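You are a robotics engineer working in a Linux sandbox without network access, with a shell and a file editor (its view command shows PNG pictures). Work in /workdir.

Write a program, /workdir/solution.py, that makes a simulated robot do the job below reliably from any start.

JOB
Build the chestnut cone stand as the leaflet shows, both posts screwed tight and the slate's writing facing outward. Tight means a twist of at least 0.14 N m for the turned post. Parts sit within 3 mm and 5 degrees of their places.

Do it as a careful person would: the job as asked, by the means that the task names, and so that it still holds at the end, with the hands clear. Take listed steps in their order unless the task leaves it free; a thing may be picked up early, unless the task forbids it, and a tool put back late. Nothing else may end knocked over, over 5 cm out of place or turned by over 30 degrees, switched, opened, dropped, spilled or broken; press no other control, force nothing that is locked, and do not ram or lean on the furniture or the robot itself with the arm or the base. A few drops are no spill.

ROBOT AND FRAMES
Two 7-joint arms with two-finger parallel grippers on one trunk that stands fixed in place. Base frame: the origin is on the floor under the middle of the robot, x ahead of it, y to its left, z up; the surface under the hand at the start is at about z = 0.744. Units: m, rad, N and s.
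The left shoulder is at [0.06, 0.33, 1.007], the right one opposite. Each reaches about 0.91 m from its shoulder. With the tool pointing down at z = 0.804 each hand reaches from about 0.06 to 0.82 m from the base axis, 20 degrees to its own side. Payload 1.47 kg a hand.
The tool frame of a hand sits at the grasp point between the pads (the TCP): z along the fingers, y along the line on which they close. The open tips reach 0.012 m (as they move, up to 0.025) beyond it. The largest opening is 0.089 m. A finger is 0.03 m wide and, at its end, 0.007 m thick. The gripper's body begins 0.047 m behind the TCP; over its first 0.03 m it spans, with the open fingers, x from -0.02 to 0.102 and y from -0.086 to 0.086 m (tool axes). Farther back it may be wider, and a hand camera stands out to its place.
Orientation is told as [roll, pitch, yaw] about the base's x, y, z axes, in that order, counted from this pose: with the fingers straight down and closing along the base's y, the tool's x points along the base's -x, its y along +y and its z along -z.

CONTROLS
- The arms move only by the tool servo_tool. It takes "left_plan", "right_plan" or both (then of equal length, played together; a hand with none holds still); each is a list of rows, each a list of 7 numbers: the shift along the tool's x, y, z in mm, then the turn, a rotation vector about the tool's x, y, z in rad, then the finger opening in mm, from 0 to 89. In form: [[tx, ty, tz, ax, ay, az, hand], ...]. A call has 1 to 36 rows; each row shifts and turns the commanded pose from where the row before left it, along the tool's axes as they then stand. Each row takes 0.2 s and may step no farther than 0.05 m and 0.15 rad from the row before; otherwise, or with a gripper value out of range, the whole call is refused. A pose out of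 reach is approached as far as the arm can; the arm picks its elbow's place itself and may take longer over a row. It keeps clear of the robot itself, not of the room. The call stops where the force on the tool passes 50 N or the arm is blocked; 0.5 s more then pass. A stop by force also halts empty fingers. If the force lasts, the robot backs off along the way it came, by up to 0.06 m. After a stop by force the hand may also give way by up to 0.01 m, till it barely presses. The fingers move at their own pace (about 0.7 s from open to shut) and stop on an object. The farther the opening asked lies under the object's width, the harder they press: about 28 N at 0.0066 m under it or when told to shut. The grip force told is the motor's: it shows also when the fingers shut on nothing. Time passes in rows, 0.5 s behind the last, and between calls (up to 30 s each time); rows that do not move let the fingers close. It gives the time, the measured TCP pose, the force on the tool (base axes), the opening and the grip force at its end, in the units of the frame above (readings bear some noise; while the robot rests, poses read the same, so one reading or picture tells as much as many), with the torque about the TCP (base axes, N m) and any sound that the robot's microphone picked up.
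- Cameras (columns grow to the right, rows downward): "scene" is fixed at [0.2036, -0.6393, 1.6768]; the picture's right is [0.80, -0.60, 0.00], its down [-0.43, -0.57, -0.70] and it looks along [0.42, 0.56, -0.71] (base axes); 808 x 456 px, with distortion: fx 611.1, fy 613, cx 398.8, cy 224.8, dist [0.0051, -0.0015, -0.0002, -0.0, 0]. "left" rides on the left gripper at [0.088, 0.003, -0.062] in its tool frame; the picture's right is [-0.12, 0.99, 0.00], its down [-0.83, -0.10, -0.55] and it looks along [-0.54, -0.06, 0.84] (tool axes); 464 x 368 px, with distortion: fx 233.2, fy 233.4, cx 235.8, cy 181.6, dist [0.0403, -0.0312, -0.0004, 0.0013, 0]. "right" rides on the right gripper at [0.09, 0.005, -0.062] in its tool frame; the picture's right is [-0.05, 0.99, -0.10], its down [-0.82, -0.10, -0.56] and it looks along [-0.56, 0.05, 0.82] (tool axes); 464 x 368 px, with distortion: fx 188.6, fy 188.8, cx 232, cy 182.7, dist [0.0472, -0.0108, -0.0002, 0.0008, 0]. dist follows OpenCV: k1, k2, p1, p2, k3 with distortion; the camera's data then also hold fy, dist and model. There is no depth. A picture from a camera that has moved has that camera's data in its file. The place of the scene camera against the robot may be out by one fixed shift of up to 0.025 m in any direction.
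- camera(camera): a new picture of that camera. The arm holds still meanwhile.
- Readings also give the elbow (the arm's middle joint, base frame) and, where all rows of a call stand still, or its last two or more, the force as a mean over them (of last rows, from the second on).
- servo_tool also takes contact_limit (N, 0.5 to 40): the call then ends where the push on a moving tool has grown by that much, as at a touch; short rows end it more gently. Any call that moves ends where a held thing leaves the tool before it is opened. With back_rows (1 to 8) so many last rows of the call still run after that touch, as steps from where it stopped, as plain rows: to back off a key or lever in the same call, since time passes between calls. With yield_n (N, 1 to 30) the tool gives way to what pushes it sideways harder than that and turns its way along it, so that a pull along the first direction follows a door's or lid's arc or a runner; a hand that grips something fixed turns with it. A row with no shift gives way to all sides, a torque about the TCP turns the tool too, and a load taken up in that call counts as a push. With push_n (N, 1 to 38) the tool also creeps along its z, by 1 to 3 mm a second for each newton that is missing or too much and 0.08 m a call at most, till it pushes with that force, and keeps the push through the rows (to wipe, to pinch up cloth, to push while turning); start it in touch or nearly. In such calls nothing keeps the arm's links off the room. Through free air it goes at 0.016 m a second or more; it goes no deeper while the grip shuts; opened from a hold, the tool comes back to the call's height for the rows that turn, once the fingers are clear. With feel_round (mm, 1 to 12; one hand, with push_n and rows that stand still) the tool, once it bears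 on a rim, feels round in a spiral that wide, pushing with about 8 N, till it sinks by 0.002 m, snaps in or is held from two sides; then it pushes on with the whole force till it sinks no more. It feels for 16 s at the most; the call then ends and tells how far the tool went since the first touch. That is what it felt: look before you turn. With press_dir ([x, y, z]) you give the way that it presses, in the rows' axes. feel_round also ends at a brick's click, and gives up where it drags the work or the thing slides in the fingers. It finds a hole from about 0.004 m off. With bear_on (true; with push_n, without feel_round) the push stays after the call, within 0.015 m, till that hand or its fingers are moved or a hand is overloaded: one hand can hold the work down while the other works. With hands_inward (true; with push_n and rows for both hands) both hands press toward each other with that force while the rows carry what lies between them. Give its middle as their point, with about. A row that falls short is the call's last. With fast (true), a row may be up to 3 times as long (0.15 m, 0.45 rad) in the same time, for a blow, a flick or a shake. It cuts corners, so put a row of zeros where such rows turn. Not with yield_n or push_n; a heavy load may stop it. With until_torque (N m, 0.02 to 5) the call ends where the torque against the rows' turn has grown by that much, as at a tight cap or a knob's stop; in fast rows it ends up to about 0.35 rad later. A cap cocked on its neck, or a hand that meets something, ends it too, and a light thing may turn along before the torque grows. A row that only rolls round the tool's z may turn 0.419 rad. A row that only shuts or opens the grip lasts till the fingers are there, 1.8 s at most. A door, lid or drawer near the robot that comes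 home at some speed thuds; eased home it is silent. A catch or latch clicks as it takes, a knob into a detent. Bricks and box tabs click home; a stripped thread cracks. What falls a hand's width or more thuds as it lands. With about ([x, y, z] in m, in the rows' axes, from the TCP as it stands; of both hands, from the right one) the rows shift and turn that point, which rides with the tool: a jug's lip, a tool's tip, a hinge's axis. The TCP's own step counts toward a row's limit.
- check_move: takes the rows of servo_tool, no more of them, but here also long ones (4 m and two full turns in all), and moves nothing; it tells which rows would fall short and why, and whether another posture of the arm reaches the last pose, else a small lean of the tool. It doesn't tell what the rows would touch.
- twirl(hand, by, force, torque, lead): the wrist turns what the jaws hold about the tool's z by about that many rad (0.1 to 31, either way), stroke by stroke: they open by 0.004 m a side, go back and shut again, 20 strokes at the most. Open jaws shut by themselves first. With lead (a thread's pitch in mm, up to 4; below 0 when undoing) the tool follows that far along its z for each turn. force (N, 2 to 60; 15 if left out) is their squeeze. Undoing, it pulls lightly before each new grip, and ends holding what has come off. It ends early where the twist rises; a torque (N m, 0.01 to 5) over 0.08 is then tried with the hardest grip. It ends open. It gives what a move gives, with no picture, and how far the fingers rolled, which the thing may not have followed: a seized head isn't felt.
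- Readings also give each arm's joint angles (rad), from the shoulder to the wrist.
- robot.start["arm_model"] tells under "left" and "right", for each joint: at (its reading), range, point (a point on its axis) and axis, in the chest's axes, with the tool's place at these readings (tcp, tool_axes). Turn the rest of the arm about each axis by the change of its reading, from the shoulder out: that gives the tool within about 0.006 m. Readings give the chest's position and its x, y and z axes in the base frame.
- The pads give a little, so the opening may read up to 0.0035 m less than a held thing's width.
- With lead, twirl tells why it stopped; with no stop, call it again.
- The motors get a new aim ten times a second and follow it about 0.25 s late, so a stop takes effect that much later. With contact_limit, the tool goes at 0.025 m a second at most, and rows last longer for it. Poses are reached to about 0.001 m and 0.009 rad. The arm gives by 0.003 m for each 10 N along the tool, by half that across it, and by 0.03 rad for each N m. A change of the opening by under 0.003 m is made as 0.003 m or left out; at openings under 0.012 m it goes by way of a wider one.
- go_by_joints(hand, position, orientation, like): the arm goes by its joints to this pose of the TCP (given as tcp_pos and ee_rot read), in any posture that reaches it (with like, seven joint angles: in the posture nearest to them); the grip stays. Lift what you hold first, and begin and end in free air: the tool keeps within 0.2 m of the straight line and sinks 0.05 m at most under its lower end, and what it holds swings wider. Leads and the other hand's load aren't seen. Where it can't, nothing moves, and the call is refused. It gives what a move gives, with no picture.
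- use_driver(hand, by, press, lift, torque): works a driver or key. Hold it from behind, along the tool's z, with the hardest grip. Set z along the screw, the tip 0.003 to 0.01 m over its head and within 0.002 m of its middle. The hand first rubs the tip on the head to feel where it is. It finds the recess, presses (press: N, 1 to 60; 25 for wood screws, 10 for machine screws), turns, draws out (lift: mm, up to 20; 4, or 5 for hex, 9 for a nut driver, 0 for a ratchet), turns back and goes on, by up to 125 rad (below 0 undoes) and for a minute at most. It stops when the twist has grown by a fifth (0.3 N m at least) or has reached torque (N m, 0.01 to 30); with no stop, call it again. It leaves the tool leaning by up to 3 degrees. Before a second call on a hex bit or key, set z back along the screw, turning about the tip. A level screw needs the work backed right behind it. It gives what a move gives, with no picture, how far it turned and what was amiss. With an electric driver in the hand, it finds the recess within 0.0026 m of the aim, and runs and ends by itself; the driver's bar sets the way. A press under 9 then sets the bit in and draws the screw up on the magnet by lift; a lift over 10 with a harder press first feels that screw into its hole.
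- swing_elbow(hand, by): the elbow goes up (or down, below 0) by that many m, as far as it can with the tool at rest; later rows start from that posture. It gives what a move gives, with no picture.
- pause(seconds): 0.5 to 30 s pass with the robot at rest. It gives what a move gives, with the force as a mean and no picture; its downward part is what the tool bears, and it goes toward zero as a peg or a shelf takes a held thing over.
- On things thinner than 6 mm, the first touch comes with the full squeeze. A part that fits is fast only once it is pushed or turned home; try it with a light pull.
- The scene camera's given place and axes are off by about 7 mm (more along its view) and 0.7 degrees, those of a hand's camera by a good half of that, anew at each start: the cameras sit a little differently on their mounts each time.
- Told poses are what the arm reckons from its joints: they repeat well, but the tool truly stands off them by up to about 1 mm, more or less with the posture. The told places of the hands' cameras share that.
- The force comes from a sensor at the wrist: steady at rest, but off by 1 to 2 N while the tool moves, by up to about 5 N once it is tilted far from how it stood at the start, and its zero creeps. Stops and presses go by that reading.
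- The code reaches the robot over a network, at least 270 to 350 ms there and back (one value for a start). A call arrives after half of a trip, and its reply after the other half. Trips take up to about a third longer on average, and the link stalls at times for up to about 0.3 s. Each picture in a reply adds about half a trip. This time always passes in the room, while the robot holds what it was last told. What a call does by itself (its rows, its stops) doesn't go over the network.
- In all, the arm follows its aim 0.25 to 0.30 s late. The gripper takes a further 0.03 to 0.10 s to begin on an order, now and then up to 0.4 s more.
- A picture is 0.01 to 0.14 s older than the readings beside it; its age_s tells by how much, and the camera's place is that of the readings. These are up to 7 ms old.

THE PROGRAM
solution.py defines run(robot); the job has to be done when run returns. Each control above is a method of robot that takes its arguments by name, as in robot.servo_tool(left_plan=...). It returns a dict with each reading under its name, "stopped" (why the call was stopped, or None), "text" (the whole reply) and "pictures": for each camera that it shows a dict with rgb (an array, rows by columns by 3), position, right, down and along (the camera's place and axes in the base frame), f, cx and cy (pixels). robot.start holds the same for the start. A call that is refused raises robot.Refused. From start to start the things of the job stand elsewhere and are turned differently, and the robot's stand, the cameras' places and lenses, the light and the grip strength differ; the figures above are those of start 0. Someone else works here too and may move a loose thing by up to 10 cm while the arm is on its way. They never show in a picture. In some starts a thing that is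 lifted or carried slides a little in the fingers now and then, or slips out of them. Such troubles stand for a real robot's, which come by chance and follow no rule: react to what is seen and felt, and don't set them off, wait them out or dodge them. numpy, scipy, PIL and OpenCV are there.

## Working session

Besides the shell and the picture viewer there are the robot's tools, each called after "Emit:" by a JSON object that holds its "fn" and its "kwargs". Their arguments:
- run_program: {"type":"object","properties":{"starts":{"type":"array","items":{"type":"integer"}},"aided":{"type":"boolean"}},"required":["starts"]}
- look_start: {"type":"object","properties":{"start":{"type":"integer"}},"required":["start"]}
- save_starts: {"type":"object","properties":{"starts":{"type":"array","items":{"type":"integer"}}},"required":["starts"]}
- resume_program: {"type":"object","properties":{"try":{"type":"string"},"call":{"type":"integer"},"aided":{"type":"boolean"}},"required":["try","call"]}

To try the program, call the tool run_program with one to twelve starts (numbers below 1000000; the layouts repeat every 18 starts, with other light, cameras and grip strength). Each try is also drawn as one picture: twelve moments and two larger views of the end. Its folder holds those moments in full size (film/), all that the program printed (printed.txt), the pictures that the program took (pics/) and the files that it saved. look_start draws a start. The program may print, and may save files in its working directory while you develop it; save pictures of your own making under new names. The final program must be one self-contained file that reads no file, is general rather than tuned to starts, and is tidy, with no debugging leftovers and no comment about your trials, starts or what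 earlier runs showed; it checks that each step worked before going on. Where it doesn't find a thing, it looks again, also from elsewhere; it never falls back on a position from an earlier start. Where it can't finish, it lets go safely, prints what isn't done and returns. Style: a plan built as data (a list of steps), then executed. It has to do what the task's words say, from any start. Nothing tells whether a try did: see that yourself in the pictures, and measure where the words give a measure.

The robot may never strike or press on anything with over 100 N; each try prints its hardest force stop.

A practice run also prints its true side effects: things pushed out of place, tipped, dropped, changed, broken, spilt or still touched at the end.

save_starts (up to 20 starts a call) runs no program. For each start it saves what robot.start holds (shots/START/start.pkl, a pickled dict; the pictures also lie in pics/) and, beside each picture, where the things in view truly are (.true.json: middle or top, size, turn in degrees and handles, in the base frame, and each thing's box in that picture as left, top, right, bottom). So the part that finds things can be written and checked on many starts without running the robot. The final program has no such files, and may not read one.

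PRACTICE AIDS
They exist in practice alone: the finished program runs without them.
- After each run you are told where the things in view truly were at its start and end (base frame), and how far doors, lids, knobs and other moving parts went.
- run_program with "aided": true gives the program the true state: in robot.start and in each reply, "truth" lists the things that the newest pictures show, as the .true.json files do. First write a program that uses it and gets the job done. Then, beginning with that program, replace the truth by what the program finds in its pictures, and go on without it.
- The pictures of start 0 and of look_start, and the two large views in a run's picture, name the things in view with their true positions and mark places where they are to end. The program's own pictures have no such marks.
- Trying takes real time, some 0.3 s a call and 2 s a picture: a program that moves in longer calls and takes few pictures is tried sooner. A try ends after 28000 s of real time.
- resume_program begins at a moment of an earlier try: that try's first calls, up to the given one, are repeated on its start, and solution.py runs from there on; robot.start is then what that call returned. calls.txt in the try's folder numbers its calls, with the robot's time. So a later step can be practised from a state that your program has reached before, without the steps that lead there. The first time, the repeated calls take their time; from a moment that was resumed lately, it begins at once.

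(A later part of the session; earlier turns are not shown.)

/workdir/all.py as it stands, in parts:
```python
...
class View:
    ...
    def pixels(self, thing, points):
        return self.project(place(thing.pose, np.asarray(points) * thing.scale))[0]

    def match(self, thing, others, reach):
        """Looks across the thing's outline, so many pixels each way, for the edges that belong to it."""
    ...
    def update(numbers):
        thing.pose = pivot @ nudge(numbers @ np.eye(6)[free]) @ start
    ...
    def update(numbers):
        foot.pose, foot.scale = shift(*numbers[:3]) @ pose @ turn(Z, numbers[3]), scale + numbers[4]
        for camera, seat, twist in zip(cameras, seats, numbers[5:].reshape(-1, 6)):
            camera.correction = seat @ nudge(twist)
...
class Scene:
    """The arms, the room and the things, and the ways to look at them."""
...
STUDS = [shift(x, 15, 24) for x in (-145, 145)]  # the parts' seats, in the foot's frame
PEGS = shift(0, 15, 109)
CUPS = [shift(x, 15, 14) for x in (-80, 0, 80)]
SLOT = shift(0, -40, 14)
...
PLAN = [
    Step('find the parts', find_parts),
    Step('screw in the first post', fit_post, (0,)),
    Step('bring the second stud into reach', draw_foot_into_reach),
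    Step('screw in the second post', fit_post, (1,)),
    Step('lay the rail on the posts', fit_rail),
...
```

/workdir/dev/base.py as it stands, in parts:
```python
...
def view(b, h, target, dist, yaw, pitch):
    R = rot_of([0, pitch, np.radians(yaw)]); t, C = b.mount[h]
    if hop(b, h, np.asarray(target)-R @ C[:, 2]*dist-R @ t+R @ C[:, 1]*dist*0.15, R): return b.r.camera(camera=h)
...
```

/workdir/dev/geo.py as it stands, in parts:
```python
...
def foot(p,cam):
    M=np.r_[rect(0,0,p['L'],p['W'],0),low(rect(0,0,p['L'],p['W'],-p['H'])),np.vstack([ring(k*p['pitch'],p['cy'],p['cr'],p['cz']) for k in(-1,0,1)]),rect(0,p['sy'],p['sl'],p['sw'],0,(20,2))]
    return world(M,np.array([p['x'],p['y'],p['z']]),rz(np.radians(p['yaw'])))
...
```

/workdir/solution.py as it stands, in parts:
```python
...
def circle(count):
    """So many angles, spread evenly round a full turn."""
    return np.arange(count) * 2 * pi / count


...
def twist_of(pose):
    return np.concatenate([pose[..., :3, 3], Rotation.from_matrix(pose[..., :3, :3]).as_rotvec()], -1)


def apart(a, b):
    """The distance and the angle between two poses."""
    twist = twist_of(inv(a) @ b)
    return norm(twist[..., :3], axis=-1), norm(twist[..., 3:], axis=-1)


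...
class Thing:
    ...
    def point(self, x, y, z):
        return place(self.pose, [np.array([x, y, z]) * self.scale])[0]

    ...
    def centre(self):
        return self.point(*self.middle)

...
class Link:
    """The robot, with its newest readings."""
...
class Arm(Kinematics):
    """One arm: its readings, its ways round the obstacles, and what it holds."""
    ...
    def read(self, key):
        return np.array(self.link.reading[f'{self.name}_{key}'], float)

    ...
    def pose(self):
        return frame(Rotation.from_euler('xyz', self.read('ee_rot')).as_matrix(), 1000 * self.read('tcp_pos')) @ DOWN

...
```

View /workdir/start0/pics/000_scene.png

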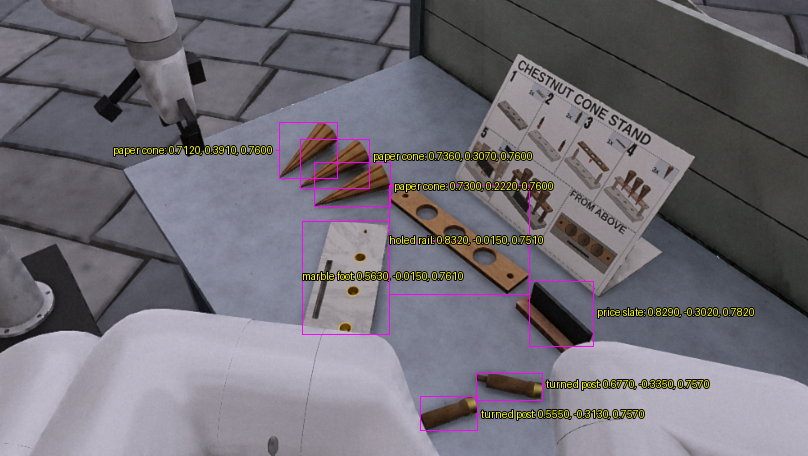

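```bash
cd /workdir; tail -1 /tmp/m1.txt; cat dev/truth.py; cat > dev/trace.py <<'EOF'


# ======================= development tracing =======================
import pickle, time, base64, zlib, traceback
np.set_printoptions(precision=2, suppress=True, linewidth=200)
_log = open('log.txt', 'w')
_S = dict(n=0, truth=[], views=[], scene=None, k=0, clock=0, raw=[])
def L(*a):
    print('%4d %6.1f' % (_S['n'], _S['clock']), *a, file=_log, flush=True)
_KIND = {'marble foot': (Foot, 16), 'holed rail': (Rail, 6), 'paper cone': (Cone, 80), 'turned post': (Post, 51.5), 'price slate': (Slate, 30), 'slate holder': (Holder, 8)}
def _err(thing):
    c = [(t, _KIND[t['name']][1]) for t in _S['truth'] if t['name'] in _KIND and _KIND[t['name']][0] is type(thing)]
    if not c: return ''
    t, h = min(c, key=lambda c: norm(thing.point(0, 0, c[1]) - 1000 * np.array(c[0]['centre'])))
    return 'err %s' % (thing.point(0, 0, h) - 1000 * np.array(t['centre']))
def _desc(t):
    return '%s@%s rpy%s%s' % (t.name, t.centre.round(1), Rotation.from_matrix(t.pose[:3, :3]).as_euler('ZYX', degrees=True)[::-1].round(1), '*' if t.base else '')
def _draw(view, things, k=2):
    im = cv2.resize(view.rgb[..., ::-1].clip(0, 255).astype(np.uint8), None, fx=k, fy=k, interpolation=cv2.INTER_CUBIC)
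    m = cv2.resize((view.screen < 5e3).astype(np.uint8), None, fx=k, fy=k, interpolation=cv2.INTER_NEAREST)
    cv2.drawContours(im, cv2.findContours(m, cv2.RETR_LIST, cv2.CHAIN_APPROX_NONE)[0], -1, (160, 0, 160), 1)
    for t in things:
        m = view.match(t, things, 3)
        if not m: continue
        for p, f, o in zip(view.pixels(t, m.points), m.found, m.offset):
            cv2.circle(im, np.round((p + .5) * k - .5).astype(int).tolist(), 1, (0, 255, 0) if f and abs(o) < 1.6 else (0, 0, 255), -1)
    return im[::-1, ::-1]
def _flush():
    for n, v in _S['views']:
        try: cv2.imwrite('v%03d.jpg' % n, _draw(v, _S['scene'].things), [1, 88])
        except Exception as e: L('draw failed', e)
    _S['views'] = []
_call = Link.call
def _tcall(self, control, **a):
    if control != 'camera': _flush()
    _S['n'] += 1
    try: r = _call(self, control, **a)
    except Setback as e:
        L('   REFUSED', control, str(e)[:200]); raise
    _S['clock'] = r.get('clock', _S['clock'])
    if r.get('truth') and control == 'camera': _S['truth'] = r['truth']
    h = a.get('hand') or a.get('camera') or ('left' if 'left_plan' in a else 'right')
    if control == 'camera':
        L('   camera', h); _S['raw'] = dict(pic=r['pictures'][h], truth=r.get('truth'), hand=h)
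    elif control != 'check_move':
        o = {k: v for k, v in a.items() if k not in ('left_plan', 'right_plan', 'hand', 'position', 'orientation', 'like')}
        L('   %s %s %s%s -> %s w%.1f g%.1f F%s T%s %s' % (control[:5], h[0], len(a.get(h + '_plan', [])) or '', o or '', (1000 * np.array(r[h + '_tcp_pos'])).round(1), 1000 * r[h + '_gripper_width'], r[h + '_finger_force'], np.round(r[h + '_wrist_force'], 1), np.round(r[h + '_torque'], 2), r['stopped'] or ''),
          *[l for l in r['text'].split('\n') if 'sound' in l.lower() or 'heard' in l or 'rolled' in l or 'felt' in l])
    return r
Link.call = _tcall
_look = Arm.look
def _tlook(self):
    v = _look(self); _S['views'].append((_S['n'], v)); v.n = _S['n']
    with open('s%03d.pkz' % v.n, 'wb') as f: f.write(zlib.compress(pickle.dumps(dict(_state(), **_S['raw'])), 1))
    return v
Arm.look = _tlook
_fit = fit
def fit(thing, views, others, *a, **k):
    before = thing.pose; c = thing.centre
    r = _fit(thing, views, others, *a, **k)
    L('  fit', _desc(thing), [v.n for v in views], 'share %.2f/%d' % r, 'moved', (thing.centre - c).round(1), '%.1f°' % np.degrees(apart(before, thing.pose)[1]), _err(thing))
    return r
def _wrap(name, after=None):
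    owner, f = (Scene, getattr(Scene, name[6:], None)) if name.startswith('Scene.') else (None, globals().get(name))
    if f is None: return
    def g(*a, **k):
        L(' >', name); t = time.process_time()
        try: r = f(*a, **k)
        except Setback as e:
            L(' ! SETBACK in', name, e); raise
        L(' <', name, 'cpu %.1f' % (time.process_time() - t), after(r, *a) if after else '')
        return r
    if owner: setattr(owner, name[6:], g)
    else: globals()[name] = g
def _all(r, sc, *a):
    return 'scale %.3f table %.1f\n' % (sc.foot.scale, sc.room.table) + '\n'.join('          ' + _desc(t) + ' ' + _err(t) for t in sc.things)
for _n in ('Scene.learn', 'Scene.relearn'): _wrap(_n, _all)
_wrap('check_hold', lambda r, sc, arm, *a: 'hold %s %s' % (twist_of(arm.hold).round(2), _err(arm.held)) if arm.held else '')
_wrap('writing_on', lambda r, *a: r)
for _n in ('take', 'bring', 'put_down', 'let_go', 'screw_down', 'check_seated', 'fetch_nearer', 'slide_rail', 'free_hands', 'hand_over', 'slide'): _wrap(_n)
def _state():
    sc = _S['scene']; idx = lambda t: None if t is None or t not in sc.things else sc.things.index(t)
    things = [(type(t).__name__, {**t.__dict__, 'base': idx(t.base)}) for t in sc.things]
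    arms = [dict(camera=a.camera.__dict__, opening=a.opening, aim=a.aim, held=idx(a.held), hold=a.hold) for a in sc.arms]
    return dict(things=things, arms=arms, room=sc.room.__dict__, n=_S['n'], step=_S['k'], reading={k: v for k, v in sc.arms[0].link.reading.items() if k not in ('pictures', 'arm_model', 'text', 'truth')})
def _restore(sc, st):
    sc.things = [globals()[k](1) for k, _ in st['things']]
    for t, (_, d) in zip(sc.things, st['things']):
        t.__dict__.update(d); t.base = None if d['base'] is None else sc.things[d['base']]
        if t.base: t.seat = next((s for s in STUDS + CUPS + [PEGS, SLOT] if np.allclose(s, t.seat)), t.seat)
    sc.foot = sc.things[0]; sc.room.__dict__.update(st['room'])
    for a, d in zip(sc.arms, st['arms']):
        a.camera.__dict__.update(d['camera']); a.opening, a.aim, a.hold = d['opening'], d['aim'], d['hold']; a.held = None if d['held'] is None else sc.things[d['held']]
_RESUME = None
_init = Scene.__init__
def _tinit(self, robot):
    _S['scene'] = self
    if _RESUME:
        pic = dict(right=[1, 0, 0], down=[0, 1, 0], along=[0, 0, 1], position=[0, 0, 0]); robot.start['pictures'] = dict(left=pic, right=pic)
        for k, v in _RESUME['reading'].items(): robot.start.setdefault(k, v)
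    _init(self, robot)
    if _RESUME: _restore(self, _RESUME); _S['n'] = _RESUME['n']
Scene.__init__ = _tinit
_carry = carry_out
_STOP = 99
def carry_out(scene, step):
    k = _S['k'] = next(i for i, s in enumerate(PLAN) if s is step)
    if _RESUME and k < _RESUME['step'] or _STOP < k < len(PLAN) - 1: return True
    pickle.dump(_state(), open('state%d.pkl' % k, 'wb'))
    L('STEP', k, step.name)
    return _carry(scene, step)
_run = run
def run(robot):
    try: _run(robot)
    except Exception: L(traceback.format_exc()); print(traceback.format_exc()[-600:])
    _flush(); L('END cpu %.0f' % time.process_time())
EOF
cat > dev/build.py <<'EOF'
"""build.py [final | dev [stop=K] [resume=runs/X/stateK.pkl] [extra=file]]"""
import sys,glob,pickle,base64,zlib
src=''.join(open(f).read() for f in sorted(glob.glob('/workdir/src/*.py')))
if sys.argv[1]!='final':
    src+=open('/workdir/dev/trace.py').read()
    o=dict(a.split('=') for a in sys.argv[2:])
    if 'stop' in o: src+='_STOP = %s\n'%o['stop']
    if 'resume' in o:
        b=open(o['resume'],'rb').read(); print('resume at call',pickle.loads(b)['n'])
        src+='_RESUME = pickle.loads(zlib.decompress(base64.b64decode(%r)))\n'%base64.b64encode(zlib.compress(b))
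    if 'extra' in o: src+=open(o['extra']).read()
compile(src,'solution.py','exec'); open('/workdir/solution.py','w').write(src); print(src.count('\n'),'lines')
EOF
mv dev/trace.py dev/tracing.py; sed -i 's#dev/trace.py#dev/tracing.py#' dev/build.py; python3 dev/build.py dev; head -20 runs/013_start0/calls.txt
```

```text
8 cpu 12 clock 532 pull 0 R:po(t40 w23 g-18,67) >t50 c10 z-1 R:po(t0 w23 g0,86) L:po(t40 w23 g-18,67) >t49 c21 z-1 R:po(t0 w23 g0,86) R:ra(t15 w42 g-39,28) >t14 c59 z107 d45 R:co(t0 w55 g-5,132) >t79 c10 z15 L:co(t0 w55 g-5,132) >t79 c10 z15 L:co(t19 w55 g-9,133) >t79 c9 z15 [4s] L:sl(t0 w6 g-40,72) >t9 c6 z18
import json
def truth(s):
    seen={}
    for c in ['scene','left','right']:
        for t in json.load(open(f'/workdir/shots/{s}/pics/000_{c}.true.json'))['things']:
            seen[(t['name'],tuple(t['centre']))]=t
    return [seen[k] for k in sorted(seen)]
1791 lines
1 2.4 s go_by_joints
2 4.8 s go_by_joints
3 8.6 s go_by_joints
4 10.6 s go_by_joints
5 10.9 s camera
6 12.8 s go_by_joints
7 15.2 s go_by_joints
8 15.6 s camera
9 21.0 s go_by_joints
10 21.3 s camera
11 22.8 s go_by_joints
12 25.1 s go_by_joints
13 26.3 s go_by_joints
14 26.7 s camera
15 30.4 s go_by_joints
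16 30.8 s camera
17 33.7 s go_by_joints
18 34.1 s camera
19 35.6 s go_by_joints
20 37.8 s go_by_joints
```

Emit:
{"fn": "run_program", "kwargs": {"starts": [0,1,3,6,9,10,13,16], "aided": true}}

```text
start 0: the program ran to its end; ended at 348 s after 121 calls; force stops 0; side effects: none; picture: runs/014_start0/film.png
truly, at the start (base frame, m): marble foot middle [0.563, -0.015, 0.761], turned -133.0 degrees; holed rail middle [0.832, -0.015, 0.751], turned 95.0 degrees; paper cone middle [0.73, 0.222, 0.76], turned 78.0 degrees; paper cone middle [0.736, 0.307, 0.76], turned 88.0 degrees; paper cone middle [0.712, 0.391, 0.76], turned 106.0 degrees; price slate middle [0.829, -0.302, 0.782], turned 88.0 degrees; turned post middle [0.677, -0.335, 0.757], turned 129.0 degrees; turned post middle [0.555, -0.313, 0.757], turned 163.0 degrees
truly, at the end (base frame, m): marble foot middle [0.567, -0.14, 0.761], turned -114.0 degrees; holed rail middle [0.832, -0.015, 0.751], turned 95.0 degrees; paper cone middle [0.73, 0.222, 0.76], turned 78.0 degrees; paper cone middle [0.736, 0.307, 0.76], turned 88.0 degrees; paper cone middle [0.712, 0.391, 0.76], turned 106.0 degrees; price slate middle [0.829, -0.302, 0.782], turned 88.0 degrees; turned post middle [0.677, -0.335, 0.757], turned 129.0 degrees; turned post middle [0.52, -0.286, 0.825], turned -89.0 degrees
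screw in the first post: the post does not sit in its place
screw in the first post: the right hand did not get through: it fell short
screw in the first post: the part slipped out of the fingers
screw in the first post: the part slipped out of the fingers
screw in the first post: the part slipped out of the fingers
Not done: screw in the first post; bring the second stud into reach; screw in the second post; lay the rail on the posts; set in the first cone; set in the second cone; set in the third cone; stand the slate in the slot, its writing outward; take the hands clear

start 1: the program ran to its end; ended at 292 s after 156 calls; force stops 0; side effects: none; picture: runs/014_start1/film.png
truly, at the start (base frame, m): marble foot middle [0.476, 0.117, 0.746], turned -27.0 degrees; holed rail middle [0.748, 0.066, 0.737], turned -80.0 degrees; paper cone middle [0.641, 0.295, 0.745], turned 114.0 degrees; paper cone middle [0.635, 0.388, 0.745], turned 100.0 degrees; paper cone middle [0.74, -0.289, 0.745], turned -165.0 degrees; price slate middle [0.619, 0.492, 0.764], turned 2.0 degrees; turned post middle [0.54, -0.067, 0.743], turned 53.0 degrees; turned post middle [0.484, -0.177, 0.743], turned -137.0 degrees
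truly, at the end (base frame, m): marble foot middle [0.476, 0.117, 0.746], turned -27.0 degrees; holed rail middle [0.748, 0.066, 0.737], turned -80.0 degrees; paper cone middle [0.641, 0.295, 0.745], turned 114.0 degrees; paper cone middle [0.635, 0.388, 0.745], turned 100.0 degrees; paper cone middle [0.74, -0.289, 0.745], turned -165.0 degrees; price slate middle [0.619, 0.492, 0.764], turned 2.0 degrees; turned post middle [0.54, -0.067, 0.743], turned 53.0 degrees; turned post middle [0.484, -0.177, 0.743], turned -137.0 degrees
find the parts: go_by_joints was refused: it found no way there; nothing moved
find the parts: go_by_joints was refused: it found no way there; nothing moved
find the parts: go_by_joints was refused: it found no way there; nothing moved
find the parts: go_by_joints was refused: it found no way there; nothing moved
find the parts: go_by_joints was refused: it found no way there; nothing moved
Not done: find the parts; screw in the first post; bring the second stud into reach; screw in the second post; lay the rail on the posts; set in the first cone; set in the second cone; set in the third cone; stand the slate in the slot, its writing outward; take the hands clear

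start 3: the program ran to its end; ended at 358 s after 132 calls; force stops 0; side effects: none; picture: runs/014_start3/film.png
truly, at the start (base frame, m): marble foot middle [0.546, -0.049, 0.75], turned -138.0 degrees; holed rail middle [0.797, -0.119, 0.741], turned 87.0 degrees; paper cone middle [0.684, 0.2, 0.749], turned 108.0 degrees; paper cone middle [0.701, -0.367, 0.749], turned 153.0 degrees; paper cone middle [0.697, 0.3, 0.749], turned -82.0 degrees; price slate middle [0.713, 0.396, 0.769], turned -175.0 degrees; turned post middle [0.546, -0.5, 0.747], turned 97.0 degrees; turned post middle [0.559, -0.292, 0.747], turned 133.0 degrees
truly, at the end (base frame, m): marble foot middle [0.648, -0.064, 0.75], turned -103.0 degrees; holed rail middle [0.797, -0.119, 0.741], turned 87.0 degrees; paper cone middle [0.684, 0.2, 0.749], turned 108.0 degrees; paper cone middle [0.701, -0.367, 0.749], turned 153.0 degrees; paper cone middle [0.697, 0.3, 0.749], turned -82.0 degrees; price slate middle [0.713, 0.396, 0.769], turned -175.0 degrees; turned post middle [0.63, -0.199, 0.807], turned 86.0 degrees; turned post middle [0.559, -0.292, 0.747], turned 133.0 degrees
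screw in the first post: the post does not sit in its place
screw in the first post: the foot is not where it was
screw in the first post: the right hand did not get through: it fell short
screw in the first post: the right hand did not get through: it fell short
screw in the first post: the post is not where it was
Not done: screw in the first post; bring the second stud into reach; screw in the second post; lay the rail on the posts; set in the first cone; set in the second cone; set in the third cone; stand the slate in the slot, its writing outward; take the hands clear

start 6: the program ran to its end; ended at 369 s after 139 calls; force stops 0; side effects: none; picture: runs/014_start6/film.png
truly, at the start (base frame, m): marble foot middle [0.595, -0.037, 0.76], turned 52.0 degrees; holed rail middle [0.751, -0.117, 0.75], turned 76.0 degrees; paper cone middle [0.729, 0.195, 0.759], turned 94.0 degrees; paper cone middle [0.699, 0.279, 0.759], turned 88.0 degrees; paper cone middle [0.721, 0.373, 0.759], turned 95.0 degrees; price slate middle [0.809, -0.38, 0.78], turned 113.0 degrees; turned post middle [0.683, -0.367, 0.756], turned 179.0 degrees; turned post middle [0.546, -0.356, 0.756], turned -64.0 degrees
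truly, at the end (base frame, m): marble foot middle [0.564, -0.136, 0.76], turned 61.0 degrees; holed rail middle [0.751, -0.117, 0.75], turned 76.0 degrees; paper cone middle [0.729, 0.195, 0.759], turned 94.0 degrees; paper cone middle [0.699, 0.279, 0.759], turned 88.0 degrees; paper cone middle [0.721, 0.373, 0.759], turned 95.0 degrees; price slate middle [0.809, -0.38, 0.78], turned 113.0 degrees; turned post middle [0.683, -0.367, 0.756], turned 179.0 degrees; turned post middle [0.48, -0.255, 0.82], turned 54.0 degrees
screw in the first post: the post does not sit in its place
screw in the first post: the foot is not where it was
screw in the first post: the part slipped out of the fingers
screw in the first post: the post is not where it was
screw in the first post: the post is not where it was
Not done: screw in the first post; bring the second stud into reach; screw in the second post; lay the rail on the posts; set in the first cone; set in the second cone; set in the third cone; stand the slate in the slot, its writing outward; take the hands clear

start 9: the program ran to its end; ended at 608 s after 234 calls; force stops 0; side effects: cone post on the floor; picture: runs/014_start9/film.png
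truly, at the start (base frame, m): marble foot middle [0.534, -0.006, 0.763], turned 168.0 degrees; holed rail middle [0.834, -0.059, 0.752], turned -73.0 degrees; paper cone middle [0.663, 0.242, 0.762], turned 81.0 degrees; paper cone middle [0.81, -0.351, 0.762], turned 155.0 degrees; paper cone middle [0.682, 0.402, 0.762], turned 99.0 degrees; price slate middle [0.688, 0.328, 0.783], turned -7.0 degrees; turned post middle [0.691, -0.392, 0.759], turned -166.0 degrees; turned post middle [0.657, -0.259, 0.759], turned -73.0 degrees; slate holder middle [0.688, 0.328, 0.754], turned 173.0 degrees
truly, at the end (base frame, m): marble foot middle [0.523, -0.002, 0.763], turned 168.0 degrees; holed rail middle [0.834, -0.059, 0.752], turned -73.0 degrees; paper cone middle [0.663, 0.242, 0.762], turned 81.0 degrees; paper cone middle [0.81, -0.351, 0.762], turned 155.0 degrees; paper cone middle [0.682, 0.402, 0.762], turned 99.0 degrees; price slate middle [0.688, 0.328, 0.783], turned -7.0 degrees; turned post middle [0.376, 0.014, 0.824], turned -12.0 degrees
screw in the first post: the post is not where it was
screw in the first post: the post did not come tight
screw in the first post: the post did not come tight
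screw in the first post: the post does not sit in its place
screw in the first post: the part slipped out of the fingers
Not done: screw in the first post; bring the second stud into reach; screw in the second post; lay the rail on the posts; set in the first cone; set in the second cone; set in the third cone; stand the slate in the slot, its writing outward; take the hands clear

start 10: the program ran to its end; ended at 436 s after 174 calls; force stops 0; side effects: none; picture: runs/014_start10/film.png
truly, at the start (base frame, m): marble foot middle [0.573, -0.018, 0.754], turned -10.0 degrees; holed rail middle [0.865, -0.075, 0.743], turned -92.0 degrees; paper cone middle [0.725, 0.17, 0.753], turned 87.0 degrees; paper cone middle [0.715, 0.264, 0.753], turned 89.0 degrees; paper cone middle [0.717, 0.336, 0.753], turned 110.0 degrees; price slate middle [0.83, -0.44, 0.775], turned 101.0 degrees; turned post middle [0.555, -0.26, 0.75], turned -41.0 degrees; turned post middle [0.673, -0.251, 0.75], turned -179.0 degrees
truly, at the end (base frame, m): marble foot middle [0.524, -0.008, 0.754], turned -11.0 degrees; holed rail middle [0.865, -0.075, 0.743], turned -92.0 degrees; paper cone middle [0.725, 0.17, 0.753], turned 87.0 degrees; paper cone middle [0.715, 0.264, 0.753], turned 89.0 degrees; paper cone middle [0.717, 0.336, 0.753], turned 110.0 degrees; price slate middle [0.83, -0.44, 0.775], turned 101.0 degrees; turned post middle [0.374, 0.036, 0.819], turned 162.0 degrees; turned post middle [0.673, -0.251, 0.75], turned -179.0 degrees
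screw in the first post: the post does not sit in its place
screw in the first post: the part slipped out of the fingers
screw in the first post: the part slipped out of the fingers
screw in the first post: the part slipped out of the fingers
screw in the first post: the part slipped out of the fingers
Not done: screw in the first post; bring the second stud into reach; screw in the second post; lay the rail on the posts; set in the first cone; set in the second cone; set in the third cone; stand the slate in the slot, its writing outward; take the hands clear

start 13: the program ran to its end; ended at 320 s after 157 calls; force stops 0; side effects: cone post on the floor; picture: runs/014_start13/film.png
truly, at the start (base frame, m): marble foot middle [0.643, 0.058, 0.759], turned 37.0 degrees; holed rail middle [0.847, 0.164, 0.75], turned 91.0 degrees; paper cone middle [0.702, 0.271, 0.758], turned 103.0 degrees; paper cone middle [0.697, 0.35, 0.758], turned 96.0 degrees; paper cone middle [0.687, 0.445, 0.758], turned 102.0 degrees; price slate middle [0.831, -0.299, 0.778], turned 101.0 degrees; turned post middle [0.653, -0.228, 0.756], turned -162.0 degrees; turned post middle [0.759, -0.306, 0.756], turned 91.0 degrees
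truly, at the end (base frame, m): marble foot middle [0.643, 0.058, 0.759], turned 37.0 degrees; holed rail middle [0.847, 0.164, 0.75], turned 91.0 degrees; paper cone middle [0.702, 0.271, 0.758], turned 103.0 degrees; paper cone middle [0.697, 0.35, 0.758], turned 96.0 degrees; paper cone middle [0.687, 0.445, 0.758], turned 102.0 degrees; price slate middle [0.831, -0.299, 0.778], turned 101.0 degrees; turned post middle [0.653, -0.228, 0.756], turned -162.0 degrees; turned post middle [0.356, 0.105, 0.016], turned -58.0 degrees
screw in the first post: the part slipped out of the fingers
screw in the first post: the post did not come tight
screw in the first post: the post is not where it was
screw in the first post: the post is not where it was
screw in the first post: the post is not where it was
Not done: screw in the first post; bring the second stud into reach; screw in the second post; lay the rail on the posts; set in the first cone; set in the second cone; set in the third cone; stand the slate in the slot, its writing outward; take the hands clear

start 16: the program ran to its end; ended at 871 s after 332 calls; force stops 0; side effects: cone on the floor; picture: runs/014_start16/film.png
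truly, at the start (base frame, m): marble foot middle [0.561, -0.006, 0.764], turned 153.0 degrees; holed rail middle [0.867, -0.076, 0.754], turned -103.0 degrees; paper cone middle [0.712, 0.183, 0.764], turned 107.0 degrees; paper cone middle [0.9, -0.354, 0.764], turned 180.0 degrees; paper cone middle [0.674, 0.4, 0.764], turned 112.0 degrees; price slate middle [0.691, 0.29, 0.785], turned 7.0 degrees; turned post middle [0.682, -0.26, 0.761], turned 90.0 degrees; turned post middle [0.594, -0.266, 0.761], turned -160.0 degrees; slate holder middle [0.691, 0.29, 0.756], turned -173.0 degrees
truly, at the end (base frame, m): marble foot middle [0.561, -0.006, 0.764], turned 153.0 degrees; holed rail middle [0.554, -0.019, 0.868], turned -27.0 degrees; paper cone middle [0.63, -0.061, 0.88], turned -133.0 degrees; paper cone middle [0.624, -0.05, 0.852], turned -40.0 degrees; price slate middle [0.691, 0.29, 0.785], turned 7.0 degrees; turned post middle [0.421, 0.049, 0.827], turned 174.0 degrees; turned post middle [0.687, -0.088, 0.827], turned -21.0 degrees
screw in the first post: the part slipped out of the fingers
set in the first cone: the part slipped out of the fingers
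set in the first cone: the cone does not sit in its place
set in the first cone: the part slipped out of the fingers
set in the first cone: the part slipped out of the fingers
set in the first cone: no cone was found
Not done: set in the first cone; set in the second cone; set in the third cone; stand the slate in the slot, its writing outward; take the hands clear
```

```bash
cd /workdir; grep -v "go_by" runs/014_start0/log.txt | cut -c1-230 | sed -n '28,100p'
```

```text
  17   37.2    camera right
  19   41.4    camera right
  21   45.5    camera right
  23   48.4    camera right
  25   52.6    camera right
  30   63.9    camera left
  33   68.3    camera left
  35   72.5    camera left
  37   75.7    camera left
  40   80.3    camera left
  40   80.3   fit rail@[832.3 -14.9 751.1] rpy[ 0.   0.  94.7] [5, 8, 12, 15] share 0.99/182 moved [ 0.3 -2.9  0. ] 1.3° err [0.35 0.12 0.1 ]
  40   80.3   fit rail@[832.4 -14.9 751.1] rpy[  0.    0.  -85.3] [5, 8, 12, 15] share 0.99/182 moved [0.4 1.1 0. ] 1.3° err [0.35 0.12 0.1 ]
  40   80.3   fit rail@[825.5  68.8 751.1] rpy[  0.    0.  -85.3] [5, 8, 12, 15] share 0.69/184 moved [ 9.5 -7.2  0. ] 5.3° err [-6.47 83.79  0.1 ]
  40   80.3   fit slate holder@[ 829.2 -301.9  753.2] rpy[  0.    0.  -92.4] [5, 8, 12, 15] share 0.96/54 moved [ 1.2 -1.9  0. ] 3.6° err [0.22 0.09 0.2 ]
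  40   80.3   fit slate holder@[ 829.2 -301.9  753.2] rpy[ 0.   0.  87.6] [5, 8, 12, 15] share 0.96/54 moved [1.2 2.1 0. ] 0.4° err [0.22 0.1  0.2 ]
  40   80.3   fit slate holder@[740.6 298.9 753.2] rpy[   0.     0.  -171.4] [5, 8, 12, 15] share 0.46/57 moved [-3.4 -1.1  0. ] 4.6° err [-88.35 600.94   0.2 ]
  40   80.3   fit cone@[754.9 306.7 764.2] rpy[ 0.  80.2 -2.1] [5, 8, 12, 15] share 0.94/65 moved [ 0.4 -1.5  0. ] 5.9° err [-1.8   0.43  0.67]
  40   80.3   fit cone@[748.7 218.6 764.2] rpy[ -0.   80.2 -11.8] [5, 8, 12, 15] share 0.96/67 moved [ 2.2 -1.7  0. ] 0.2° err [-1.58  0.87  0.67]
  40   80.3   fit cone@[ 424.4 -714.1  764.2] rpy[   0.    80.2 -176.1] [5, 8, 12, 15] share 0.56/86 moved [ 2.9 -5.8  0. ] 15.9° err [-284.91 -934.69    0.67]
  40   80.3   fit cone@[730.6 396.2 764.2] rpy[ 0.  80.2 16. ] [5, 8, 12, 15] share 0.96/71 moved [0.  0.7 0. ] 4.0° err [-1.3  -0.5   0.67]
  40   80.3   fit cone@[748.7 218.6 764.2] rpy[  0.   80.2 -11.8] [5, 8, 12, 15] share 0.96/67 moved [-1.9 -1.9  0. ] 8.2° err [-1.58  0.87  0.67]
  40   80.3   fit cone@[ 424.4 -714.1  764.2] rpy[   0.    80.2 -176.1] [5, 8, 12, 15] share 0.56/86 moved [ 2.9 -5.8  0. ] 15.9° err [-284.91 -934.69    0.67]
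  40   80.3   fit cone@[748.7 218.6 764.2] rpy[  0.   80.2 -11.8] [5, 8, 12, 15] share 0.96/67 moved [-1.9 -1.9  0. ] 8.2° err [-1.58  0.87  0.67]
  40   80.3   fit cone@[ 424.4 -714.1  764.2] rpy[   0.    80.2 -176.1] [5, 8, 12, 15] share 0.56/86 moved [ 2.9 -5.8  0. ] 15.9° err [-284.91 -934.69    0.67]
  40   80.3   fit cone@[ 405.8 -714.2  764.2] rpy[-0.  80.2 -4.1] [5, 8, 12, 15] share 0.37/82 moved [ -4.7 -10.1   0. ] 8.1° err [-344.82 -934.76    0.67]
  40   80.3   fit post@[ 678.5 -336.2  757.7] rpy[180.   89.4 -51.3] [5, 8, 12, 15] share 0.89/124 moved [-1.5 -0.2  0. ] 0.7° err [0.5  0.03 0.67]
  40   80.3   fit post@[ 556.8 -313.3  757.7] rpy[-180.    89.4  -16.6] [5, 8, 12, 15] share 0.93/132 moved [-3.2 -1.3  0. ] 3.4° err [0.27 0.18 0.67]
  40   80.3   fit post@[ 394.2 -710.6  757.7] rpy[-180.    89.4   -0.8] [5, 8, 12, 15] share 0.37/95 moved [ 6.2 -2.6  0. ] 0.8° err [-162.41 -397.61    0.67]
  40   80.3   fit post@[ 678.5 -336.2  757.7] rpy[180.   89.4 -51.3] [5, 8, 12, 15] share 0.89/124 moved [-1.5 -0.2  0. ] 0.7° err [0.5  0.03 0.67]
  40   80.3   fit post@[ 394.2 -710.6  757.7] rpy[-180.    89.4   -0.8] [5, 8, 12, 15] share 0.37/95 moved [ 6.2 -2.6  0. ] 0.8° err [-162.41 -397.61    0.67]
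  40   80.3   fit post@[ 688.9 -349.2  757.7] rpy[180.   89.4 128.8] [5, 8, 12, 15] share 0.81/122 moved [-3.1  2.8  0. ] 3.2° err [ 12.91 -15.46   0.67]
  40   80.3  < Scene.learn cpu 11.6 scale 1.050 table 744.8
          foot@[562.6 -15.  770. ] rpy[   0.     0.  -133.1] err [-0.44 -0.03  0.6 ]
          rail@[832.3 -14.9 751.1] rpy[ 0.   0.  94.7] err [0.35 0.12 0.1 ]
          slate holder@[ 829.2 -301.9  753.2] rpy[  0.    0.  -92.4] err [0.22 0.09 0.2 ]
          slate@[ 829.2 -301.9  782.6] rpy[  0.    0.  -92.4]* err [0.22 0.09 0.6 ]
          cone@[754.9 306.7 764.2] rpy[ 0.  80.2 -2.1] err [-1.8   0.43  0.67]
          cone@[730.6 396.2 764.2] rpy[ 0.  80.2 16. ] err [-1.3  -0.5   0.67]
          cone@[748.7 218.6 764.2] rpy[  0.   80.2 -11.8] err [-1.58  0.87  0.67]
          post@[ 556.8 -313.3  757.7] rpy[-180.    89.4  -16.6] err [0.27 0.18 0.67]
          post@[ 678.5 -336.2  757.7] rpy[180.   89.4 -51.3] err [0.5  0.03 0.67]
  40   80.3 STEP 1 screw in the first post
  40   80.3  > take
  41   86.5    servo l 1 -> [ 447.7 -136.4  880.1] w47.1 g0.1 F[ 0.   0.1 -0.8] T[ 0.09 -0.09 -0.04] 
  43   88.8    camera left
  43   88.8   fit post@[ 556.5 -313.5  757.7] rpy[-180.    89.4  -16.7] [43] share 0.84/66 moved [-0.3 -0.3  0. ] 0.1° err [-0.03 -0.08  0.67]
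  44   90.7    servo l 2 -> [ 511.7 -299.5  810.7] w47.1 g0.1 F[-0.4  0.5 -0.3] T[-0.04 -0.08 -0.06] 
  45   94.0    servo l 12{'contact_limit': 5} -> [ 539.5 -308.   775.1] w47.1 g0.1 F[-0.3  0.6 -0.5] T[-0.06 -0.07 -0.07] 
  46   95.3    servo l 1 -> [ 539.4 -308.4  775.7] w24.3 g28.4 F[-0.4  0.5 -0.3] T[-0.03 -0.06 -0.05] 
  47   98.0    servo l 9 -> [ 539.3 -308.2  846.1] w24.3 g28.3 F[-0.1  0.4 -1.2] T[-0.03 -0.03 -0.06] 
  47   98.0  < take cpu 0.4 
  47   98.0  > put_down
  47   98.0  > bring
  48  103.7    servo l 23 -> [ 549.2 -204.   865. ] w24.3 g27.9 F[ 0.3  0.4 -0.1] T[ 0.06 -0.01  0.04] 
  48  103.7  < bring cpu 0.1 
  49  103.7    camera left
  49  103.7  > check_hold
  49  103.7   fit post@[ 540.2 -220.2  846.9] rpy[   0.5   -1.4 -119.8] [49] share 0.69/40 moved [-0.2 -0.6 -0.9] 1.5° err [ 0.19  0.83 -0.48]
  49  103.7  < check_hold cpu 0.1 hold [41.21  0.49 60.58  0.   -2.29  0.01] err [ 0.19  0.83 -0.48]
  50  105.8    servo l 3 -> [ 549.  -204.2  830.3] w24.3 g27.8 F[0.3 0.  0.2] T[0.12 0.   0.02] 
  51  108.1    servo l 7{'contact_limit': 3.0} -> [ 548.1 -204.1  815. ] w24.3 g28.4 F[-0.3  0.4  1.8] T[0.04 0.03 0.04] 
  51  108.1  > let_go
  52  109.5    servo l 1 -> [ 548.2 -203.9  813.8] w46.0 g0.1 F[0.2 0.4 0.7] T[ 0.06 -0.01  0.04] 
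  53  111.6    servo l 6 -> [ 569.4 -168.   850.7] w46.0 g0.0 F[0.  0.4 0.9] T[ 0.08 -0.03  0.06] 
  53  111.6  < let_go cpu 0.0 
  53  111.6  < put_down cpu 0.2 
  53  111.6  > take
  56  117.7    servo r 1 -> [ 363.9 -613.  1139.9] w50.9 g0.0 F[-0.8  0.5 -0.7] T[-0.1  -0.14 -0.01] 
  58  120.4    camera right
  58  120.4   fit post@[ 541.2 -219.1  797.3] rpy[   0.    0. -120.] [58] share 0.84/66 moved [1.2 0.9 0. ] 0.0° err [ 1.22 -0.1   0.87]
  59  123.1    servo r 2 -> [ 540.9 -219.   881. ] w50.9 g0.0 F[-0.8  0.4  0.5] T[-0.08 -0.12  0.  ] 
  60  126.4    servo r 12{'contact_limit': 5} -> [ 541.6 -218.8  835.5] w50.9 g0.0 F[-0.7  0.   0.3] T[-0.01 -0.11 -0.01] 
  61  127.9    servo r 1 -> [ 541.2 -219.   835.2] w24.3 g27.8 F[-0.6 -0.1  0.3] T[-0.04 -0.08  0.  ] 
```

```bash
cd /workdir; cat > dev/lg.sh <<'EOF'
#!/bin/bash
# lg.sh run from to : compact log between call numbers
awk -v a=$2 -v b=$3 '/^ *[0-9]+ +[0-9.]+ /{n=$1} n>=a && n<=b' /workdir/runs/$1/log.txt | grep -v "go_by.*\] *$\|  < \(take\|bring\|let_go\|put_down\|free_hands\|screw_down\|check_seated\)\| camera \|> check_hold\|> put_down" | sed -e 's/ \+/ /g' -e "s/{'contact_limit': \([0-9.]*\)}/c\1/" -e 's/\[ /[/g' -e 's/the force on the tool changed by as much as was asked/TOUCH/' -e 's/ T\[[^]]*\]//' -e 's/servo //' | cut -c1-200
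EOF
chmod +x dev/lg.sh; dev/lg.sh 014_start0 62 76; for s in 3 6 9 10 16; do grep -A3 "> check_seated" runs/014_start$s/log.txt | grep fit | sed -e 's/ \+/ /g' ; echo; done
```

```text
 62 130.5 r 9 -> [541.6 -218.7 906.4] w24.3 g28.0 F[-0.5 -0.1 -0.3] 
 62 130.5 > bring
 63 132.7 r 6 -> [469.4 -137. 910.4] w24.3 g28.2 F[-0.5 0.2 -0.3] 
 64 132.7 fit foot@[562.8 -15.1 770. ] rpy[0. 0. -133.2] [64] share 0.94/66 moved [0.3 -0. 0. ] 0.0° err [-0.16 -0.06 0.6 ]
 64 132.7 < check_hold cpu 0.0 hold [0. 0. 91.25 1.57 2.72 0. ] err [0.56 0.04 -0.77]
 65 134.8 r 3 -> [470.6 -136.8 881.5] w24.3 g27.6 F[-0.5 -0.1 0.1] 
 66 137.4 r 9c3.0 -> [470.4 -137.1 866.3] w24.3 g28.1 F[-0.6 0.1 0.7] stopped in row 9 (right hand): TOUCH; the commanded pose now lies on the row's line, as far along as the tool got
 66 137.4 > screw_down
 67 198.2 twirl r {'by': 25.0, 'force': 15.0, 'lead': 1.0, 'torque': 0.2} -> [469.5 -136.4 864.4] w37.6 g0.0 F[-0.4 0.2 0.7] fingers rolled: 17.628
 68 253.2 twirl r {'by': 25.0, 'force': 15.0, 'lead': 1.0, 'torque': 0.2} -> [469.8 -136.7 862.2] w37.6 g0.0 F[-0.8 0.3 0.3] the twist at the wrist rose to the torque asked for fingers rolled: 9.913
 69 254.4 r 1 -> [469.9 -136.7 862.2] w49.8 g0.0 F[-0.6 0.3 0.2] 
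 70 256.1 r 4 -> [469.9 -137. 936.9] w49.8 g0.0 F[-0.6 0. 0.3] 
 71 256.1 > check_seated
 71 256.1 fit foot@[562.2 -15.2 770. ] rpy[0. 0. -133.3] [71] share 0.81/45 moved [-0.7 -0.1 0. ] 0.1° err [0.16 -0.21 0.6 ]
 71 256.1 fit post@[468.7 -137.8 817.3] rpy[-0.8 3.1 -133.3] [71] share 0.81/51 moved [-0.5 -1. -5.2] 3.2° err [-0.35 -0.9 -6.18]
 71 256.1 ! SETBACK in check_seated the post does not sit in its place
 71 256.1 > free_hands
 72 259.7 > Scene.relearn
 74 264.6 l 1 -> [428.3 272.9 1067.5] w88.9 g0.1 F[-0.1 0.4 -0.2] 
 81 268.5 fit foot@[544.8 -49.2 757.7] rpy[ 0. 0. -138.] [81] share 0.98/92 moved [-0.3 0.3 0. ] 0.2° err [-1.24 -0.18 0.2 ]
 81 268.5 fit post@[ 453.4 -148.4 800.4] rpy[ 1.4 -0.5 -138. ] [81] share 0.77/51 moved [-0.2 1.5 -3.9] 1.5° err [-1.59 1.64 -5.21]

 77 255.8 fit foot@[594.8 -38. 768.7] rpy[ 0. 0. 51.9] [77] share 0.98/119 moved [-0.4 -0.4 0. ] 0.1° err [-0.2 -0.01 0.73]
 77 255.8 fit post@[ 493.3 -141.8 813.3] rpy[-2.7 1.3 51.9] [77] share 0.77/51 moved [-0.2 0.9 -5.4] 3.0° err [-0.69 0.22 -5.2 ]

 197 529.0 fit foot@[534.4 -5.6 771.5] rpy[ 0. 0. 168.4] [197] share 0.97/60 moved [-0.4 -0.1 0. ] 0.0° err [0.36 0.38 0.36]
 197 529.0 fit post@[385.8 10.1 819.1] rpy[ 0.8 1. 168.4] [197] share 0.80/53 moved [-0.7 1.1 -3.4] 1.3° err [-0.22 1.15 -3.35]

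 77 264.3 fit foot@[574. -18.5 762.9] rpy[ 0. 0. -10.5] [77] share 0.98/111 moved [ 0.4 -0.3 0. ] 0.1° err [ 0.97 -0.5 0.26]
 77 264.3 fit post@[424. 27.5 811. ] rpy[ -1.6 0.8 -10.5] [77] share 0.79/51 moved [ 0.9 1.6 -5.8] 1.8° err [ 2.04 1.55 -6.36]

 99 315.7 fit foot@[562. -5.3 773.5] rpy[ 0. 0. 153.] [99] share 0.87/44 moved [ 0.1 -0.5 0. ] 0.2° err [1.04 0.75 1.26]
 99 315.7 fit post@[422.1 48.7 822.8] rpy[ -1.2 2.3 153. ] [99] share 0.73/53 moved [ 0.2 -0.1 -2.2] 2.6° err [ 0.99 -0.27 -2.62]
 134 500.9 fit foot@[561.9 -5.7 773.5] rpy[ 0. 0. 152.9] [134] share 0.97/65 moved [-0.2 -0.1 0. ] 0.1° err [0.9 0.32 1.26]
 134 500.9 fit post@[688.9 -87.7 823.6] rpy[ -1.1 1.5 152.8] [134] share 0.73/53 moved [ 1.1 -0.1 -1.4] 1.9° err [ 1.82 0.32 -1.84]
 167 566.0 fit foot@[561.4 -5.5 773.5] rpy[ 0. 0. 152.9] [163, 167] share 0.86/149 moved [-0.5 -0.1 0. ] 0.0° err [0.39 0.49 1.26]
 167 566.0 fit rail@[554.4 -19.6 868.5] rpy[ 0.2 -0.1 153. ] [163, 167] share 0.85/181 moved [ 0. -0.3 1.2] 0.3° err [0.36 0.43 0.46]
 215 656.8 fit foot@[560.6 -4.9 773.5] rpy[ 0. 0. 152.8] [210, 215] share 0.75/73 moved [-0.9 0.6 0. ] 0.0° err [-0.44 1.09 1.26]
 215 656.8 fit cone@[628.8 -60.4 875.4] rpy[ -7.3 -2.7 153. ] [210, 215] share 0.83/69 moved [ 2. -4.1 9.2] 7.8° err [ 1.16 0.37 -0.99]
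```

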